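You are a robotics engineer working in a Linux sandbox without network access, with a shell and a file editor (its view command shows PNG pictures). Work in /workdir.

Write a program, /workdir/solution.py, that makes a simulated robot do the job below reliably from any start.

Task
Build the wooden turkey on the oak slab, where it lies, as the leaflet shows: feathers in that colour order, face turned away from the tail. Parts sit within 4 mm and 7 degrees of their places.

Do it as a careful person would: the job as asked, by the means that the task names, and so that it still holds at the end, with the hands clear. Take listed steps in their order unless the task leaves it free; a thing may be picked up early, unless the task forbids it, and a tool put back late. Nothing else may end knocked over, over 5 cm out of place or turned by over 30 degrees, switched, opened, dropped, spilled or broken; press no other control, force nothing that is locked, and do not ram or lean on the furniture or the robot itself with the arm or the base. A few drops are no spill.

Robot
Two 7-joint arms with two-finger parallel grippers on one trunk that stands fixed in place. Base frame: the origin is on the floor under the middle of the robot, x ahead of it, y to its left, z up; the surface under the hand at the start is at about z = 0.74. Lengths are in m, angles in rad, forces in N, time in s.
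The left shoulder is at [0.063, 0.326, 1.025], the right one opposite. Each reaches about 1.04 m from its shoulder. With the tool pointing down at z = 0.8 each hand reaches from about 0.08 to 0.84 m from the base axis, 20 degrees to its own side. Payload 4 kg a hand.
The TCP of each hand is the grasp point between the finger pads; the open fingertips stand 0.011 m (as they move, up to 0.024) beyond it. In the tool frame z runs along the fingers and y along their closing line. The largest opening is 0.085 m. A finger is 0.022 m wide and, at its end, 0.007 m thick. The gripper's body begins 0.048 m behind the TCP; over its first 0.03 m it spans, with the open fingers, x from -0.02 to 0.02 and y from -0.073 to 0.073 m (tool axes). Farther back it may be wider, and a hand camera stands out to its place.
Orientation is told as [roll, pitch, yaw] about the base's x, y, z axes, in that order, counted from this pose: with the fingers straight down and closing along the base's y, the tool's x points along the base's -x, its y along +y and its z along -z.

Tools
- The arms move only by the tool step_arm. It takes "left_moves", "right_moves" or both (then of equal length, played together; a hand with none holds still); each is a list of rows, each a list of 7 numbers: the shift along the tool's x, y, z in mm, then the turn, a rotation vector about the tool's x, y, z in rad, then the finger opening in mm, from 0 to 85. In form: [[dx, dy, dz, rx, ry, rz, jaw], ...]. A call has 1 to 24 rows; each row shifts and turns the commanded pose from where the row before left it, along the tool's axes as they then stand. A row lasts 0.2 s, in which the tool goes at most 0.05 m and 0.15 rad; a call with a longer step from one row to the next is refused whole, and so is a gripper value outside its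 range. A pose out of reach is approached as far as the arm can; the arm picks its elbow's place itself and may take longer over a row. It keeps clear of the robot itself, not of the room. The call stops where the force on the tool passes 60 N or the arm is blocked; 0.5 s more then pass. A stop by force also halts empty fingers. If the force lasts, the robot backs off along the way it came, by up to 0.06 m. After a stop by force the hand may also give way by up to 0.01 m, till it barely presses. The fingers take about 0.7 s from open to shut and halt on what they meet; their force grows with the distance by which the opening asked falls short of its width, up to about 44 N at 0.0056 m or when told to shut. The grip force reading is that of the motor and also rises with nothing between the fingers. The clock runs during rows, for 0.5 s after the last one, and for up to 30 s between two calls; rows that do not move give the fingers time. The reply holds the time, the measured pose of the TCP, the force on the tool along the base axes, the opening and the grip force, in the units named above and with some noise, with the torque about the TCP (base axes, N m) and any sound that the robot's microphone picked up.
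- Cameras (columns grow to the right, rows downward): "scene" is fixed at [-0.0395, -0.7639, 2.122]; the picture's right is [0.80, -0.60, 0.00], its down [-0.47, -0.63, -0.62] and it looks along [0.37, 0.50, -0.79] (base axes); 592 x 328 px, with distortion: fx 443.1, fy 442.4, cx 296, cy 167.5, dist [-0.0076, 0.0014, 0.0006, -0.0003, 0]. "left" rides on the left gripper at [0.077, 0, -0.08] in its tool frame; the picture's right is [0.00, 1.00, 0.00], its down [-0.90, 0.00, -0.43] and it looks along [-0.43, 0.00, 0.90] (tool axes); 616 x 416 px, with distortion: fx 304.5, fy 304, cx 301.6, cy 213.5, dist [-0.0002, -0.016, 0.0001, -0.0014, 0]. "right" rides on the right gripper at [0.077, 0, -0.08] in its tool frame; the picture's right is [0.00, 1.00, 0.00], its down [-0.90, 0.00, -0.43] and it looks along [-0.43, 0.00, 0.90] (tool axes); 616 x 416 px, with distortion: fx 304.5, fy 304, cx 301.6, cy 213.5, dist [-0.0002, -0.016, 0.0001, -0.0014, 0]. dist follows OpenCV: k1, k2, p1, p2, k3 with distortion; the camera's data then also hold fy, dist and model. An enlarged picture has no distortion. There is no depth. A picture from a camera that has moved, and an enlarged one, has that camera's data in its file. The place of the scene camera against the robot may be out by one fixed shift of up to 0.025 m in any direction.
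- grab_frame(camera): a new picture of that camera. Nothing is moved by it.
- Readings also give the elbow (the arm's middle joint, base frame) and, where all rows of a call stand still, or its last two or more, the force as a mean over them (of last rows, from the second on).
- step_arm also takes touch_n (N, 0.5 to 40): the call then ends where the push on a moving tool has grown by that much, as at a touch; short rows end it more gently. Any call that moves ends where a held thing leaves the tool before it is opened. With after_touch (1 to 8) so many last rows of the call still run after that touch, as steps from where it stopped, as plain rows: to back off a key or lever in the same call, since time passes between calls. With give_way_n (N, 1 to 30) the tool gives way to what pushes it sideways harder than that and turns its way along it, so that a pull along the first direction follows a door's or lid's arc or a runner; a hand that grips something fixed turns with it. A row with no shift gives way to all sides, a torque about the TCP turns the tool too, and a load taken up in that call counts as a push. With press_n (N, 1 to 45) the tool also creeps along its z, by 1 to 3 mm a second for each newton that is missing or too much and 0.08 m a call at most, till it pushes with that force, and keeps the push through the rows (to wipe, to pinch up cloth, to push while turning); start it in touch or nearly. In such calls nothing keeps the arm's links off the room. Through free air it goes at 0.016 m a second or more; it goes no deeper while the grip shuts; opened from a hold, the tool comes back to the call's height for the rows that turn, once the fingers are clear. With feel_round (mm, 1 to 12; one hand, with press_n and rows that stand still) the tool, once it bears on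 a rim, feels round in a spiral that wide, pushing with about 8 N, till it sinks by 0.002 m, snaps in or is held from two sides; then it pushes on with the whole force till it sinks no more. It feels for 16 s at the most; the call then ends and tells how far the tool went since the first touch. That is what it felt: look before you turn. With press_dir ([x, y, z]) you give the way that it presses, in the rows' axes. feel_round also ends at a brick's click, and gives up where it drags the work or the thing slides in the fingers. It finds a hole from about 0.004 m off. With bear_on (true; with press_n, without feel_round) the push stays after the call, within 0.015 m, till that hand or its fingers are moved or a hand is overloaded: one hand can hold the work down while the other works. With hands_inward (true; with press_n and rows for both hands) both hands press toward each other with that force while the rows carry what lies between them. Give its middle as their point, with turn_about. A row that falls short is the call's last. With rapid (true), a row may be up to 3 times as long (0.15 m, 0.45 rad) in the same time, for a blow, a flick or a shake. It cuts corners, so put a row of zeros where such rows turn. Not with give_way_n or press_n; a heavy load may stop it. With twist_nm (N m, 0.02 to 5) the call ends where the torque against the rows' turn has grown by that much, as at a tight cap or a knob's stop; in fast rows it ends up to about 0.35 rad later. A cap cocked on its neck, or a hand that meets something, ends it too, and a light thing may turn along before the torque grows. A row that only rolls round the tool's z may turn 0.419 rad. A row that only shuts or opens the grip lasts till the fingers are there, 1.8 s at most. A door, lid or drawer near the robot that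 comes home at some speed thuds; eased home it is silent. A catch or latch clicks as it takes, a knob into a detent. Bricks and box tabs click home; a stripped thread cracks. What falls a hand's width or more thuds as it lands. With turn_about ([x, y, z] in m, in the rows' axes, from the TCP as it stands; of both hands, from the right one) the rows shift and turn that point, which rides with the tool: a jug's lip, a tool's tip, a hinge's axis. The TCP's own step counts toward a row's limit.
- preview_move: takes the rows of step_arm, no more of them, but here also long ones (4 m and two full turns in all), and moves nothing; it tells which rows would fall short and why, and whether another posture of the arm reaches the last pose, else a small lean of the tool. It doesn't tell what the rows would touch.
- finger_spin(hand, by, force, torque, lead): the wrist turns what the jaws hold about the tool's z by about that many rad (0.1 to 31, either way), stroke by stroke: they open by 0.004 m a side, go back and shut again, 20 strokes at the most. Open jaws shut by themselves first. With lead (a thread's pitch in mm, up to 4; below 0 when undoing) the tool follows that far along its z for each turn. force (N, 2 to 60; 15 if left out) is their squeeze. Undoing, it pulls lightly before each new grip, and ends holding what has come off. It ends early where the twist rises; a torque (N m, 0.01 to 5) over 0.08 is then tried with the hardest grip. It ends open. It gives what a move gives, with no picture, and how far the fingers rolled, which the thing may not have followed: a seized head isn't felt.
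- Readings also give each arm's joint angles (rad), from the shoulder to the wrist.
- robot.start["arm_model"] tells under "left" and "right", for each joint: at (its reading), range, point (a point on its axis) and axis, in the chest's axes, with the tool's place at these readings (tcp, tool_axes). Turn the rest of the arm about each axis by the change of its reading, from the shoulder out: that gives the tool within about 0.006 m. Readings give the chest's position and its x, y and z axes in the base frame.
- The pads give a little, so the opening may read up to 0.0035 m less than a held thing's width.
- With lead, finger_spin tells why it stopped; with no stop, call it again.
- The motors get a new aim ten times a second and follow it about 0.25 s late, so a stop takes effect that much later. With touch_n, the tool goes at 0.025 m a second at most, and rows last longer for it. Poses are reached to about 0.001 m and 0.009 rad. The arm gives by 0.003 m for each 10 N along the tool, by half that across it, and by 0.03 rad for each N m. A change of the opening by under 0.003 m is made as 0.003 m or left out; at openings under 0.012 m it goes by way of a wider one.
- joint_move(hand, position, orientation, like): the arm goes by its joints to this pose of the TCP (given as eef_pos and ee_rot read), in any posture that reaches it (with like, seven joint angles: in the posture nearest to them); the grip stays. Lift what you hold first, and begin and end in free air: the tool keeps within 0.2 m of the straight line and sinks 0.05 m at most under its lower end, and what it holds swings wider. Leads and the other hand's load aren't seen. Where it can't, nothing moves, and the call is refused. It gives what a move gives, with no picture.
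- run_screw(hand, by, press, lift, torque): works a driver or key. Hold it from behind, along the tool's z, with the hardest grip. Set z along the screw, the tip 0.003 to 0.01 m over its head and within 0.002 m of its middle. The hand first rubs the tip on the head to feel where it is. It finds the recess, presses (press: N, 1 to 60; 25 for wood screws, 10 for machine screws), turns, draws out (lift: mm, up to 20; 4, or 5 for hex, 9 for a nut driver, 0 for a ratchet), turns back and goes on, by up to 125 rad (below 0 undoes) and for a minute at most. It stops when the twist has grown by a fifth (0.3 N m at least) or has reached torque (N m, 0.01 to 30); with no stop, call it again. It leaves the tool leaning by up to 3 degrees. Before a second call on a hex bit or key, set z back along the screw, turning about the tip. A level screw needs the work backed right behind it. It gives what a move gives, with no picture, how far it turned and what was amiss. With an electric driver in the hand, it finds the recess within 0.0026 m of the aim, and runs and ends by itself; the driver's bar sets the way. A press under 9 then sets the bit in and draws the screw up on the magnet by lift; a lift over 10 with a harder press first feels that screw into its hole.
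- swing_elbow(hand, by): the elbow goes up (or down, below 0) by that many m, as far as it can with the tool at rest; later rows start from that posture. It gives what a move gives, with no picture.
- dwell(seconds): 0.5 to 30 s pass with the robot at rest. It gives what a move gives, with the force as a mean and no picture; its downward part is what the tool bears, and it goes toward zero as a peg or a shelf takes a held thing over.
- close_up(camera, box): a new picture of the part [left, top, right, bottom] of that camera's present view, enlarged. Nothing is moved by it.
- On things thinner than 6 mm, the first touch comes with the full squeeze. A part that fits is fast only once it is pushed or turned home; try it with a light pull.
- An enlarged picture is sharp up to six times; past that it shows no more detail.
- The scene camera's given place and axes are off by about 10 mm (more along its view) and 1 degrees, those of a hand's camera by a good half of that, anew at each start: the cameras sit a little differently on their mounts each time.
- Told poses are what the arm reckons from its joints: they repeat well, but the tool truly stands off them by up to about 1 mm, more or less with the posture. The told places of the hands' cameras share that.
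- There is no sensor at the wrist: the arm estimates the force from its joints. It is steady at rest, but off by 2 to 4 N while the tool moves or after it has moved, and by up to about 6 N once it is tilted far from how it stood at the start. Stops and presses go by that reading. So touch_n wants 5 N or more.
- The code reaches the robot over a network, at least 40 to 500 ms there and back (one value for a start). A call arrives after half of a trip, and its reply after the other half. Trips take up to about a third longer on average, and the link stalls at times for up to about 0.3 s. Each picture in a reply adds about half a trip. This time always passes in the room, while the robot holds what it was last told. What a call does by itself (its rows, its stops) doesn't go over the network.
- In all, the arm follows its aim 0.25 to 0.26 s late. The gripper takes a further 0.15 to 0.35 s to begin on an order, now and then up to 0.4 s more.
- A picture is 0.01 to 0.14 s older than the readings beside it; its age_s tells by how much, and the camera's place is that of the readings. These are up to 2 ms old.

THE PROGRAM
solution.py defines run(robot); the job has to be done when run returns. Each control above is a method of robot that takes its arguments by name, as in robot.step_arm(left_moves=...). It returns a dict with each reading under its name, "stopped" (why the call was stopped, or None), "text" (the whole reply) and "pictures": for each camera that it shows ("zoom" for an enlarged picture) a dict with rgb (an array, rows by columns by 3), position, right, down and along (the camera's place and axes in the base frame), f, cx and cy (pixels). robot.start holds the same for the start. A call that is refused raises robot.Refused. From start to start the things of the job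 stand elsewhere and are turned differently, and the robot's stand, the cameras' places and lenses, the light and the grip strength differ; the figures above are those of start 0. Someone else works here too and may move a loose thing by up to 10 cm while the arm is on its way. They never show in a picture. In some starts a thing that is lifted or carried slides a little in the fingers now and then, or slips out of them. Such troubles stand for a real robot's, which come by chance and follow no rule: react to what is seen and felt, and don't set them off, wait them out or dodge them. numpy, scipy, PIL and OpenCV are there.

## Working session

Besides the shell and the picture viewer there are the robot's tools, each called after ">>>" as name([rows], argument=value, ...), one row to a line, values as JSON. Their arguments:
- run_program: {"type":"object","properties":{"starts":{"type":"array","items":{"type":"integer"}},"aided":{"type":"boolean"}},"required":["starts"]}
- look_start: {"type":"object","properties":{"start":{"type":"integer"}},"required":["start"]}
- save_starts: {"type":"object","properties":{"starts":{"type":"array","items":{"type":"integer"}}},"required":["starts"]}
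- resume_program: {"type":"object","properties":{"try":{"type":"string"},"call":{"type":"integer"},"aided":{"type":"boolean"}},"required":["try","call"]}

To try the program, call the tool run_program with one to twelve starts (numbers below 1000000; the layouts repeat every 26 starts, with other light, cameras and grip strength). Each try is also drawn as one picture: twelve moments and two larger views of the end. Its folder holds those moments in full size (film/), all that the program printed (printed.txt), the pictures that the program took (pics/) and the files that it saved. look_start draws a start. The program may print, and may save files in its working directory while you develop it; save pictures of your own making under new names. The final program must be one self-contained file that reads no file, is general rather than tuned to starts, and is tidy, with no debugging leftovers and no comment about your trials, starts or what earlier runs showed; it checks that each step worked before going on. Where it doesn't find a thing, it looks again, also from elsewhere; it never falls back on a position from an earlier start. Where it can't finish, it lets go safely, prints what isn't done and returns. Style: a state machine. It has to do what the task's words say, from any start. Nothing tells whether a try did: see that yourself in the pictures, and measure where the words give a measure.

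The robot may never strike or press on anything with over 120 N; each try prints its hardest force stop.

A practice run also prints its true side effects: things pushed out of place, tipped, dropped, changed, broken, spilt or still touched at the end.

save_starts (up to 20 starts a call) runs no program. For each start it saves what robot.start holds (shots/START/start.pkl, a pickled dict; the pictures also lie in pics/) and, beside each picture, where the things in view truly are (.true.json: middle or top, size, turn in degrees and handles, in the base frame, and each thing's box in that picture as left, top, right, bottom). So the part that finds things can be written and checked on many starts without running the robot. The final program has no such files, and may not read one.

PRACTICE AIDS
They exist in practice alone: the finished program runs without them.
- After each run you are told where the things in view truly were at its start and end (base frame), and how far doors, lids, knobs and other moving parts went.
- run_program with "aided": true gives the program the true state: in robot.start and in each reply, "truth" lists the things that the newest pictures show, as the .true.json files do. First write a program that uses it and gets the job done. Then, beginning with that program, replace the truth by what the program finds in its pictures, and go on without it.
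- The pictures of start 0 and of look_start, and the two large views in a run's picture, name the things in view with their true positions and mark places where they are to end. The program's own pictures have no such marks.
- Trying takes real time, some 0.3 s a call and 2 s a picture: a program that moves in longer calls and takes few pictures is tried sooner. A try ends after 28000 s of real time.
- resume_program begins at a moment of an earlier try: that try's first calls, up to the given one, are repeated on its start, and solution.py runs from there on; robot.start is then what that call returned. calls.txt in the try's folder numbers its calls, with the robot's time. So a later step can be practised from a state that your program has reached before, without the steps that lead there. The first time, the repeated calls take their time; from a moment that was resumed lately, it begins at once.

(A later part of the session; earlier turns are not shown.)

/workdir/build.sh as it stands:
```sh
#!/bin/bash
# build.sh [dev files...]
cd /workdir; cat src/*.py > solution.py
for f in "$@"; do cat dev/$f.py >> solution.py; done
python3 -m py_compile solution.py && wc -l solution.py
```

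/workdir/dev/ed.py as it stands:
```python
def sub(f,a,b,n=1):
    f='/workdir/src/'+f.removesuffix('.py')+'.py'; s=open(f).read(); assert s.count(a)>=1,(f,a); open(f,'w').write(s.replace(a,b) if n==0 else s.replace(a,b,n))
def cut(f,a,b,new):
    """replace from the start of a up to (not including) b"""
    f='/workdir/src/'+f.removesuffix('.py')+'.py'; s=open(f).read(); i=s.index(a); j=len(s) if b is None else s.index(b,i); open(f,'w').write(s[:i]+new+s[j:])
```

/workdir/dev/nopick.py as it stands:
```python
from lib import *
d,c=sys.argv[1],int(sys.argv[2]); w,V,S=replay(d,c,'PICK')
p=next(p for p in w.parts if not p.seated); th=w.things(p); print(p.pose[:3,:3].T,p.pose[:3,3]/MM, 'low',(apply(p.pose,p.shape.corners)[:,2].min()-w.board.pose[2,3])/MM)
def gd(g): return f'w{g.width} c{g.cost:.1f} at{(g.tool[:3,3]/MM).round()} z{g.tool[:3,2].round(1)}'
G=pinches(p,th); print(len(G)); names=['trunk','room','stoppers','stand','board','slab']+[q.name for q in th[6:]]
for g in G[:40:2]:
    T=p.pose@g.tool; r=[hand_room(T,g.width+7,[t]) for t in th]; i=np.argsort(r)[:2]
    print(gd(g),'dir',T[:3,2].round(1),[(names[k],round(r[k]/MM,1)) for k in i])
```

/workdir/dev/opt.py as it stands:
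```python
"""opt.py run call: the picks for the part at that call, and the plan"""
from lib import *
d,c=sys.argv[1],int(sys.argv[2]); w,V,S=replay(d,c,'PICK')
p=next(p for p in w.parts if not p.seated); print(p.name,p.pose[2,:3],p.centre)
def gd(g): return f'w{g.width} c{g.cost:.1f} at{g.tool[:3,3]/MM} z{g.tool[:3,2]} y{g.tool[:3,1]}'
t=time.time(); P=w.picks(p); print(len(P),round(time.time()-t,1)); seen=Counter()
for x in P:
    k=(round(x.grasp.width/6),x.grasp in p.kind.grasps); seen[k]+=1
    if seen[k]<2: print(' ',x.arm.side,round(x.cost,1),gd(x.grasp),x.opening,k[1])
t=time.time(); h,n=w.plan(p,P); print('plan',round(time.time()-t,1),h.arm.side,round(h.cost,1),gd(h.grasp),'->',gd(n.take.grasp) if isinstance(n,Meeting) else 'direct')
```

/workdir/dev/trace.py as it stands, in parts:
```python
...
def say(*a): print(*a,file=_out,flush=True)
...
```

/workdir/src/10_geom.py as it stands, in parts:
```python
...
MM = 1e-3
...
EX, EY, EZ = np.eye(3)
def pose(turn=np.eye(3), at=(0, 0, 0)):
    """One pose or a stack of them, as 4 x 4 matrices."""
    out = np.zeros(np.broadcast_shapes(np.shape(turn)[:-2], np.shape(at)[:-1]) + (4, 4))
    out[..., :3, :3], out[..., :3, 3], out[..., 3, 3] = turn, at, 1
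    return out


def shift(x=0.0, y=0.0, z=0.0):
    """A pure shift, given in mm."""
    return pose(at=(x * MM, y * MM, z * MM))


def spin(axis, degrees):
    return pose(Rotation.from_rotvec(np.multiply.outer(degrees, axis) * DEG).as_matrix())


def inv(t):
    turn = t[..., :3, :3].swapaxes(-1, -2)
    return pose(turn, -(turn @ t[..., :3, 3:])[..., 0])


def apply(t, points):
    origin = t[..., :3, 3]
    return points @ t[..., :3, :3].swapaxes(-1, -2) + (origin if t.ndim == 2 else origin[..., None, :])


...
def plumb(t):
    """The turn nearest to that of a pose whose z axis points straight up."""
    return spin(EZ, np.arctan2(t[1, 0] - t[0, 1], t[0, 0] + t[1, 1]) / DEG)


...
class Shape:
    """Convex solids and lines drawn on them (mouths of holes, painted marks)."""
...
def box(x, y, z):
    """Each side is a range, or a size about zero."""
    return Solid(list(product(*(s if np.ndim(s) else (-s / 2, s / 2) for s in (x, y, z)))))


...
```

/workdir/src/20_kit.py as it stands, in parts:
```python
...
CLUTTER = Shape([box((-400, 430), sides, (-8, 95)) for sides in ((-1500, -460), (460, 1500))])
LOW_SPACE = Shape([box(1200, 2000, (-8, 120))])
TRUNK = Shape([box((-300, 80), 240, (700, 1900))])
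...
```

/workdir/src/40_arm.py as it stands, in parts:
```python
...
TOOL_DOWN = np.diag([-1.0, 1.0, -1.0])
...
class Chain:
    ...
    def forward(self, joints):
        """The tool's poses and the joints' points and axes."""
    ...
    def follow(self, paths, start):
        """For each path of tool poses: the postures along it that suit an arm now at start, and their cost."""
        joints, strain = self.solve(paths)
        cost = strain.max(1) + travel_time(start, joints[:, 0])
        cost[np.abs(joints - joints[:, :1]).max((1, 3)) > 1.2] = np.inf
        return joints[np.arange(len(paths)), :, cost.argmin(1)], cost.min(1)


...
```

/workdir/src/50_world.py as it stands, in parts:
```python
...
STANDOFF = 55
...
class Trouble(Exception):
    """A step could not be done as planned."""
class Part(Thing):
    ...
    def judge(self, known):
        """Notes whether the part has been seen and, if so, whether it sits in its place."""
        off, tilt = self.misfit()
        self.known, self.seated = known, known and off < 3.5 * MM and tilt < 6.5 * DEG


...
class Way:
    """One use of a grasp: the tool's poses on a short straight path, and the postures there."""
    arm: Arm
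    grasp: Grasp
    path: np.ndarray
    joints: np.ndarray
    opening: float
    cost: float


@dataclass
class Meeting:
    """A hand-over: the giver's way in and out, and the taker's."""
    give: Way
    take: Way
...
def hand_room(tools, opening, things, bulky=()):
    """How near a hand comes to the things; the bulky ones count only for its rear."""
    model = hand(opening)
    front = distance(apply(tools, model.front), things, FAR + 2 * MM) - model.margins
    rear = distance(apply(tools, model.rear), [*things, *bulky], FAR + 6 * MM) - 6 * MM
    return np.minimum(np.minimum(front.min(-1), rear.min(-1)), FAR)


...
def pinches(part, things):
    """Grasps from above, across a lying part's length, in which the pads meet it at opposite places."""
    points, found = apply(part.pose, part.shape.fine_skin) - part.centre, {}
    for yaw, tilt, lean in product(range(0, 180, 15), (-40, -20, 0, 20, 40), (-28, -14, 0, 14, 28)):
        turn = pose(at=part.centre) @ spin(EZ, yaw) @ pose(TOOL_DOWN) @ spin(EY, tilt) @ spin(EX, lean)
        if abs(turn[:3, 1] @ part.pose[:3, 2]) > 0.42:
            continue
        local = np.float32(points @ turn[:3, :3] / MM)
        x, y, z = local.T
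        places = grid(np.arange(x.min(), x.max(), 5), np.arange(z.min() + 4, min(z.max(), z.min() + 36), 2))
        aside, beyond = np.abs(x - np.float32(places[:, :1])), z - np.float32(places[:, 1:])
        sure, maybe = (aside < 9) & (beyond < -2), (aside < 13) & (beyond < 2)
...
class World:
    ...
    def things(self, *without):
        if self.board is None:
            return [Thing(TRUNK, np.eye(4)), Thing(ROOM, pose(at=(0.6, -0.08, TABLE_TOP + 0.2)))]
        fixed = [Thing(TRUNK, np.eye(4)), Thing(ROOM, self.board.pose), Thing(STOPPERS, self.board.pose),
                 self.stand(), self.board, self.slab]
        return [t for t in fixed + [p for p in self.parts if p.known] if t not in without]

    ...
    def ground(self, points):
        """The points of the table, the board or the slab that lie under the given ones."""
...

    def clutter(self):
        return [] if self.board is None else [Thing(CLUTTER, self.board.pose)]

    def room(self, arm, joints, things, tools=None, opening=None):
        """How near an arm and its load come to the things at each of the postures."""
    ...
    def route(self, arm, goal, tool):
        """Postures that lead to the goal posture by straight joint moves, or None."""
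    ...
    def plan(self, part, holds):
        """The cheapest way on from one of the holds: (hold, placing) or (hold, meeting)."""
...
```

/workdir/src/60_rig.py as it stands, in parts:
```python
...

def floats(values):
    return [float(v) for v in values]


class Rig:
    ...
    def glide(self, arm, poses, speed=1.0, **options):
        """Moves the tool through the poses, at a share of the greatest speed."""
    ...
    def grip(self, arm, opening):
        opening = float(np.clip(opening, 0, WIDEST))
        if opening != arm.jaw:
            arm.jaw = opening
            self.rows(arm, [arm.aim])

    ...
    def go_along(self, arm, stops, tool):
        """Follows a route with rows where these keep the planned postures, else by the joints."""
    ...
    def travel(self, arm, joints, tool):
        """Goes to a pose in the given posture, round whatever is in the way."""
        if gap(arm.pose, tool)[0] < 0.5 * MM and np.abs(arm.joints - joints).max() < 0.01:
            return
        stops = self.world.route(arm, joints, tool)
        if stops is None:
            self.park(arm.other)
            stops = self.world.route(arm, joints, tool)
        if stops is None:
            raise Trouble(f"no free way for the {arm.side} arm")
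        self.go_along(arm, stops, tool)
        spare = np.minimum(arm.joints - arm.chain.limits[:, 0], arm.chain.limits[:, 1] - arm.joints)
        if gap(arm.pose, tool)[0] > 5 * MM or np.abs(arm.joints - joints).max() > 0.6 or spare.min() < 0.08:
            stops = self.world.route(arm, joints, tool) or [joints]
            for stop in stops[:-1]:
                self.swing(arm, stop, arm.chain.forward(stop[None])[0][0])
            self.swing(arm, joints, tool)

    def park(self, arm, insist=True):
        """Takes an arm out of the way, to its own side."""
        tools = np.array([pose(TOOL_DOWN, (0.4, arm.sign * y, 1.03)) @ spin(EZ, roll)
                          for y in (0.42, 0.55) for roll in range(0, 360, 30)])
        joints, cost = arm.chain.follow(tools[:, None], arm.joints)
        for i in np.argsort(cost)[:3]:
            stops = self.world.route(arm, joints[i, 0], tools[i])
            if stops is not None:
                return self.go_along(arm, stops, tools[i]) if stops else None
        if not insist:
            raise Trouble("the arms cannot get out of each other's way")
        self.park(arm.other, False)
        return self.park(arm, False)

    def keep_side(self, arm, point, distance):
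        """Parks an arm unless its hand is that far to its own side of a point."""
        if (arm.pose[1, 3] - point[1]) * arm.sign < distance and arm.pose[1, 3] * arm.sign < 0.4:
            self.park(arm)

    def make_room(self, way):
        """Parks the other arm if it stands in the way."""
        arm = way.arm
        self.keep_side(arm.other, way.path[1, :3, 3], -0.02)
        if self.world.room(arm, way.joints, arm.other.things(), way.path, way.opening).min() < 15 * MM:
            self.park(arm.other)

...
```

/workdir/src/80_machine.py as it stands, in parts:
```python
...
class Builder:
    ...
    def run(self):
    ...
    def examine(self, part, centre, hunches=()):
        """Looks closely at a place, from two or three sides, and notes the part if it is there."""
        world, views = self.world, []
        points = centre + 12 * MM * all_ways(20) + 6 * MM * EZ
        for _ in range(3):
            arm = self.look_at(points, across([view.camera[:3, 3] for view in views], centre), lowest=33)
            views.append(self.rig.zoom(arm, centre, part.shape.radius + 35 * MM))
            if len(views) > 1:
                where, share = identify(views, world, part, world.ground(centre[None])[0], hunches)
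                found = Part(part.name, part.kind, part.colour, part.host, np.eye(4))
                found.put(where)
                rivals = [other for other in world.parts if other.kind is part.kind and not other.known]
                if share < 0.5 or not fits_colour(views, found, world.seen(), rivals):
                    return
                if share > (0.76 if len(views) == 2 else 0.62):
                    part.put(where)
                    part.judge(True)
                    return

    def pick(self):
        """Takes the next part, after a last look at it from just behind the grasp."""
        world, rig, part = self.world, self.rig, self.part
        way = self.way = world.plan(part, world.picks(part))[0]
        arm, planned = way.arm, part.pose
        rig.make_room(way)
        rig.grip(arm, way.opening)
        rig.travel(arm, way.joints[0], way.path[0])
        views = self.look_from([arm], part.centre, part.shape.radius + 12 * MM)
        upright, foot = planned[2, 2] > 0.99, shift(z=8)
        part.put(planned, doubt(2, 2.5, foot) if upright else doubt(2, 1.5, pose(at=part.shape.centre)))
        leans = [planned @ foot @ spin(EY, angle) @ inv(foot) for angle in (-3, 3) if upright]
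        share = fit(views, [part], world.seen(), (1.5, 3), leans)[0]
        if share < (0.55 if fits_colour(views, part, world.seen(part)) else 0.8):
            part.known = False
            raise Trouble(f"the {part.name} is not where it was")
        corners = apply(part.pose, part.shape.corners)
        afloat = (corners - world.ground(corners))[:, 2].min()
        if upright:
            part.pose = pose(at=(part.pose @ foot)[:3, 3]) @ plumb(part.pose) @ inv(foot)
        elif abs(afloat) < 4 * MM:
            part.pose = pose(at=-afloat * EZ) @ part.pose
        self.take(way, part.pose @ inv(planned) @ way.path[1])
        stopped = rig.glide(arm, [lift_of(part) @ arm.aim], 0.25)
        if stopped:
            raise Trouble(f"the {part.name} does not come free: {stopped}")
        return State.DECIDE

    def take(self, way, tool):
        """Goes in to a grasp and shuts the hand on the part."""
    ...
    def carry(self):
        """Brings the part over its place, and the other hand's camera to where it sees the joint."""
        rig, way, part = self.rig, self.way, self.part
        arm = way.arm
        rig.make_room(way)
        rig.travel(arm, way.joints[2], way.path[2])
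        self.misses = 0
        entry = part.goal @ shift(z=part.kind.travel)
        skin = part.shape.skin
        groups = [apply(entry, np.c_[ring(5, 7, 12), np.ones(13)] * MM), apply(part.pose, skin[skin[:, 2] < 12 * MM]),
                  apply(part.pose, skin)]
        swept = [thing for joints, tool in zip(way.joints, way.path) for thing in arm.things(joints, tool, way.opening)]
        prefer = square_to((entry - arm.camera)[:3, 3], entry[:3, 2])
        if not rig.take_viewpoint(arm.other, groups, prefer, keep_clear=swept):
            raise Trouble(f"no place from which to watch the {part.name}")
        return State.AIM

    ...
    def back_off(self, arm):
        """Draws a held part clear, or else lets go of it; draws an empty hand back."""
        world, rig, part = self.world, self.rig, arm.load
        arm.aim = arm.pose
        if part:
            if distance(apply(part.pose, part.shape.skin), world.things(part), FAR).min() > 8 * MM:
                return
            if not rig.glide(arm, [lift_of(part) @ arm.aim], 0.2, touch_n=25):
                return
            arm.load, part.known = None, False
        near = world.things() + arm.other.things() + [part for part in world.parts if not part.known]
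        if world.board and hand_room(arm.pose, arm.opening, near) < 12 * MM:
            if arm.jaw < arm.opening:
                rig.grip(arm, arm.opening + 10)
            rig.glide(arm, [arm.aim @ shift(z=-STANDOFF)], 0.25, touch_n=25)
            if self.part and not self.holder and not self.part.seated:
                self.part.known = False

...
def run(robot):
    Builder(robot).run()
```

```bash
cd /workdir && cat > /tmp/e5.py <<'E'
from ed import *
sub('20_kit','LOW_SPACE = Shape([box(1200, 2000, (-8, 120))])','LOW_SPACE = Shape([box(2400, 3000, (-600, 120))])')
cut('60_rig','    def park(','    def keep_side(','''    def park(self, arm, keep_clear=(), insist=True):
        """Takes an arm out of the way, to its own side, and away from the given things."""
        tools = np.array([pose(TOOL_DOWN, (x, arm.sign * y, z)) @ spin(EZ, roll)
                          for x, y, z in PARKING_PLACES for roll in range(0, 360, 30)])
        joints, cost = arm.chain.follow(tools[:, None], arm.joints)
        cost += 50 * (self.world.room(arm, joints[:, 0], keep_clear, tools) < 18 * MM)
        for i in np.argsort(cost)[:4]:
            stops = self.world.route(arm, joints[i, 0], tools[i])
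            if stops is not None:
                return self.go_along(arm, stops, tools[i])
        if not insist:
            raise Trouble("the arms cannot get out of each other's way")
        self.park(arm.other, insist=False)
        return self.park(arm, keep_clear, False)

''')
sub('60_rig','''            self.park(arm.other)
            stops = self.world.route''','''            self.park(arm.other, arm.things(joints, tool, arm.opening))
            stops = self.world.route''')
sub('60_rig','''< 15 * MM:
            self.park(arm.other)''','''< 15 * MM:
            self.park(arm.other, way.swept())''')
sub('60_rig','''def floats(''','''PARKING_PLACES = [(0.4, 0.42, 1.03), (0.4, 0.55, 1.03), (0.25, 0.62, 1.1)]


def floats(''')
sub('60_rig','robot\n\n\nPARKING','robot\n\nPARKING')
sub('50_world','''    opening: float
    cost: float
''','''    opening: float
    cost: float

    def swept(self):
        """The arm as it stands at each pose of the path."""
        return [thing for joints, tool in zip(self.joints, self.path)
                for thing in self.arm.things(joints, tool, self.opening)]
''')
cut('80_machine','        swept = [thing','        prefer = square_to','')
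sub('80_machine','keep_clear=swept','keep_clear=way.swept()')
cut('80_machine','        near = world.things() + arm.other','            rig.glide(arm, [arm.aim @ shift(z=-STANDOFF)], 0.25, touch_n=25)\n            if self.part','''        if arm.jaw == 0:
            rig.grip(arm, arm.opening + 10)
        near = world.things() + arm.other.things() + [part for part in world.parts if not part.known]
        if world.board and hand_room(arm.pose, arm.opening, near) < 12 * MM:
''')
cut('80_machine','        corners = apply(part.pose, part.shape.corners)\n        afloat','        self.take(way, part.pose','''        if upright:
            part.pose = pose(at=(part.pose @ foot)[:3, 3]) @ plumb(part.pose) @ inv(foot)
        else:
            world.settle(part)
''')
sub('50_world','''    def clutter(self):''','''    def settle(self, part):
        """Sets a loose part that seems to be nearly on the ground exactly on it."""
        corners = apply(part.pose, part.shape.corners)
        afloat = (corners - self.ground(corners))[:, 2].min()
        if abs(afloat) < 4 * MM:
            part.pose = pose(at=-afloat * EZ) @ part.pose

    def clutter(self):''')
sub('80_machine','''                    part.judge(True)
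''','''                    part.judge(True)
                    if not part.seated:
                        world.settle(part)
''')
E
./py /tmp/e5.py; sed -n '/def back_off/,/def put_down/p' src/80_machine.py; sed -i 's/^p=next(p for p in w.parts if not p.seated);/p=next(p for p in w.parts if not p.seated); w.settle(p);/' dev/nopick.py dev/opt.py;  ./py dev/nopick.py 014_start8 473 | sed -E 's/ +/ /g; s/np.float64//g' | cut -c1-200; ./py dev/opt.py 014_start8 473 | cut -c1-170
```

```text
    def back_off(self, arm):
        """Draws a held part clear, or else lets go of it; draws an empty hand back."""
        world, rig, part = self.world, self.rig, arm.load
        arm.aim = arm.pose
        if part:
            if distance(apply(part.pose, part.shape.skin), world.things(part), FAR).min() > 8 * MM:
                return
            if not rig.glide(arm, [lift_of(part) @ arm.aim], 0.2, touch_n=25):
                return
            arm.load, part.known = None, False
        if arm.jaw == 0:
            rig.grip(arm, arm.opening + 10)
        near = world.things() + arm.other.things() + [part for part in world.parts if not part.known]
        if world.board and hand_room(arm.pose, arm.opening, near) < 12 * MM:
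            rig.glide(arm, [arm.aim @ shift(z=-STANDOFF)], 0.25, touch_n=25)
            if self.part and not self.holder and not self.part.seated:
                self.part.known = False

    def put_down(self):
[[-0.22 -0.46 -0.86]
 [-0.08 -0.87 0.48]
 [-0.97 0.17 0.16]] [ 679.94 -158.41 752.3 ] low 0.0
18
w12 c11.9 at[-20. 12. 10.] z[ 0.9 -0.5 -0.2] dir [-0. 0. -1.] [('red feather', (-7.3)), ('orange feather', (0.8))]
w12 c9.4 at[-19. 11. 4.] z[ 0.9 -0.5 -0.2] dir [-0. 0. -1.] [('red feather', (-8.9)), ('board', (2.6))]
w12 c11.2 at[-19. 12. -0.] z[ 0.7 -0.5 0.5] dir [-0.6 0.2 -0.8] [('board', (1.3)), ('stand', (6.1))]
w12 c12.1 at[-20. 10. 1.] z[ 0.8 -0.3 0.5] dir [-0.6 -0. -0.8] [('board', (1.2)), ('room', (9.2))]
w13 c15.6 at[-20. 10. 3.] z[ 0.9 -0.5 -0.2] dir [-0. 0. -1.] [('red feather', (-9.0)), ('orange feather', (-8.9))]
w10 c21.2 at[-13. 28. 30.] z[ 0.5 -0.8 -0.1] dir [-0. 0.5 -0.9] [('head', (-3.1)), ('red feather', (4.3))]
w33 c20.3 at[-14. 9. 34.] z[ 0.9 -0.5 -0.2] dir [-0. 0. -1.] [('red feather', (-6.3)), ('orange feather', (-4.8))]
w33 c18.8 at[-14. 8. 42.] z[ 0.7 -0.5 -0.5] dir [ 0.3 0. -0.9] [('red feather', (-8.0)), ('orange feather', (-5.5))]
w31 c22.6 at[-14. 10. 36.] z[ 0.8 -0.4 -0.5] dir [ 0.3 -0.1 -0.9] [('red feather', (-8.4)), ('orange feather', (-8.4))]
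wing [-0.86  0.48  0.16] [ 0.64 -0.15  0.76]
0 2.3Traceback (most recent call last):
  File "/workdir/dev/opt.py", line 10, in <module>
    t=time.time(); h,n=w.plan(p,P); print('plan',round(time.time()-t,1),h.arm.side,round(h.cost,1),gd(h.grasp),'->',gd(n.take.grasp) if isinstance(n,Meeting) else 'direct')
                       ~~~~~~^^^^^
  File "/workdir/src/50_world.py", line 422, in plan
    raise Trouble(f"no way to bring the {part.name} to its place")
lib.Trouble: no way to bring the wing to its place
```

```bash
cd /workdir && sed -i 's/(-40, -20, 0, 20, 40), (-28/(-40, -22, -10, 0, 10, 22, 40), (-28/' src/50_world.py && ./py dev/opt.py 014_start8 473 | cut -c1-170; cat > dev/drop.py <<'E'


# ---- dev only: forced drops, to practise the recovery
MAXT=10**6
def EXPERIMENT(b,R,mark):
    rng=np.random.default_rng(int(abs(R.start['left_eef_pos'][0]*1e4+R.start['right_eef_pos'][1]*1e5))+SEED); plan={}; rig=b.rig
    def when(p):
        if p not in plan: plan[p]=rng.choice(['start','mid','aim','aim']) if rng.random()<CHANCE.get(p.name.split()[-1],0.5) else None
        return plan[p]
    def drop(how):
        a=b.holder; plan[b.part]=None; say('  DROP',b.part.name,how,b.part.centre/MM); rig.grip(a,a.opening+8 if a.opening<70 else 85); rig.grip(a,0); say('  not dropped',a.opening)
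    carry,aim=b.carry,b.aim
    def c():
        if when(b.part)=='start': drop('start')
        if when(b.part)=='mid':
            way=b.way; rig.make_room(way); stops=b.world.route(way.arm,way.joints[2],way.path[2])
            if stops:
                j=way.arm.joints+(stops[0]-way.arm.joints)*rng.uniform(0.4,0.9); rig.go_along(way.arm,[j],way.arm.chain.forward(j[None])[0][0]); drop('mid')
        return carry()
    def a():
        if when(b.part)=='aim': drop('aim')
        return aim()
    b.carry,b.aim=c,a
    troubled=b.troubled
    def t(st,e):
        r=troubled(st,e)
        if b.troubles[b.part]>=6: raise KeyboardInterrupt
        return r
    b.troubled=t
    b.run()
SEED=0; CHANCE=dict(feather=0.15,wing=0.35,tail=0.25)
E
./build.sh log drop trace && ./py dev/sim.py 014_start4,014_start26,014_start32,014_start48 body,wing,head 2>&1 | cut -c1-200
```

```text
wing [-0.86  0.48  0.16] [ 0.64 -0.15  0.76]
1 2.8
  right 30.4 w13 c19.9 at[-21.18   9.66  -1.17] z[ 0.89 -0.46  0.02] y[ 0.46  0.87 -0.17] 37 False
plan 2.1 right 30.4 w13 c19.9 at[-21.18   9.66  -1.17] z[ 0.89 -0.46  0.02] y[ 0.46  0.87 -0.17] -> w36 c3.8 at[11.23 -0.   50.01] z[-0.97  0.   -0.26] y[-0. -1.  0.]
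2392 solution.py
  body: Rw84z67c3.0t45 -> t45 watch[ 0.5 -0.7 -0.5] 32s
  wing: Rw6z73c2.2t15 -> t80 watch[ 0.8  0.2 -0.6] 47s
  wing: Lw6z73c2.2t15 -> t80 watch[ 0.9  0.1 -0.4] 53s
  head: Rw17z72c10.8t17 -> t88 watch[ 0.7 -0.2 -0.6] 47s
014_start4 sim 179 joint moves 11 cpu 32
  body: Rw27z2c7.0t17 Lw84z72c2.0t73 -> t0 watch[-0.1  0.9 -0.5] 65s
  wing: Rw6z73c2.2t15 -> t80 watch[ 0.8 -0.1 -0.6] 38s
  wing: Lw36z57c3.3t30 -> t69 watch[ 0.2  0.4 -0.9] 41s
  head: Rw20z27c10.5t28 Lw41z67c1.7t30 -> t15 watch[-0.4  0.8 -0.5] 52s
014_start26 sim 196 joint moves 7 cpu 37
  body: Rw26z4c4.0t0 Lw84z72c2.3t51 -> t15 watch[-0.1  0.9 -0.5] 53s
  wing: Rw6z73c2.2t15 -> t80 watch[ 0.8  0.1 -0.6] 31s
  wing: Lw36z58c3.2t15 -> t66 watch[ 0.4  0.1 -0.9] 35s
  head: Rw21z20c13.6t26 Lw41z67c1.7t55 -> t15 watch[-0.1  0.9 -0.5] 40s
014_start32 sim 158 joint moves 2 cpu 29
  body: Rw26z4c4.0t0 Lw84z72c2.0t73 -> t0 watch[-0.1  0.9 -0.5] 61s
  wing: Rw6z73c2.2t15 -> t80 watch[ 0.8 -0.1 -0.6] 37s
  wing: Lw36z57c3.3t30 -> t69 watch[ 0.2  0.4 -0.9] 40s
  head: Rw21z34c13.6t26 Lw41z67c1.7t30 -> t15 watch[-0.1  0.9 -0.5] 55s
014_start48 sim 193 joint moves 5 cpu 33
```

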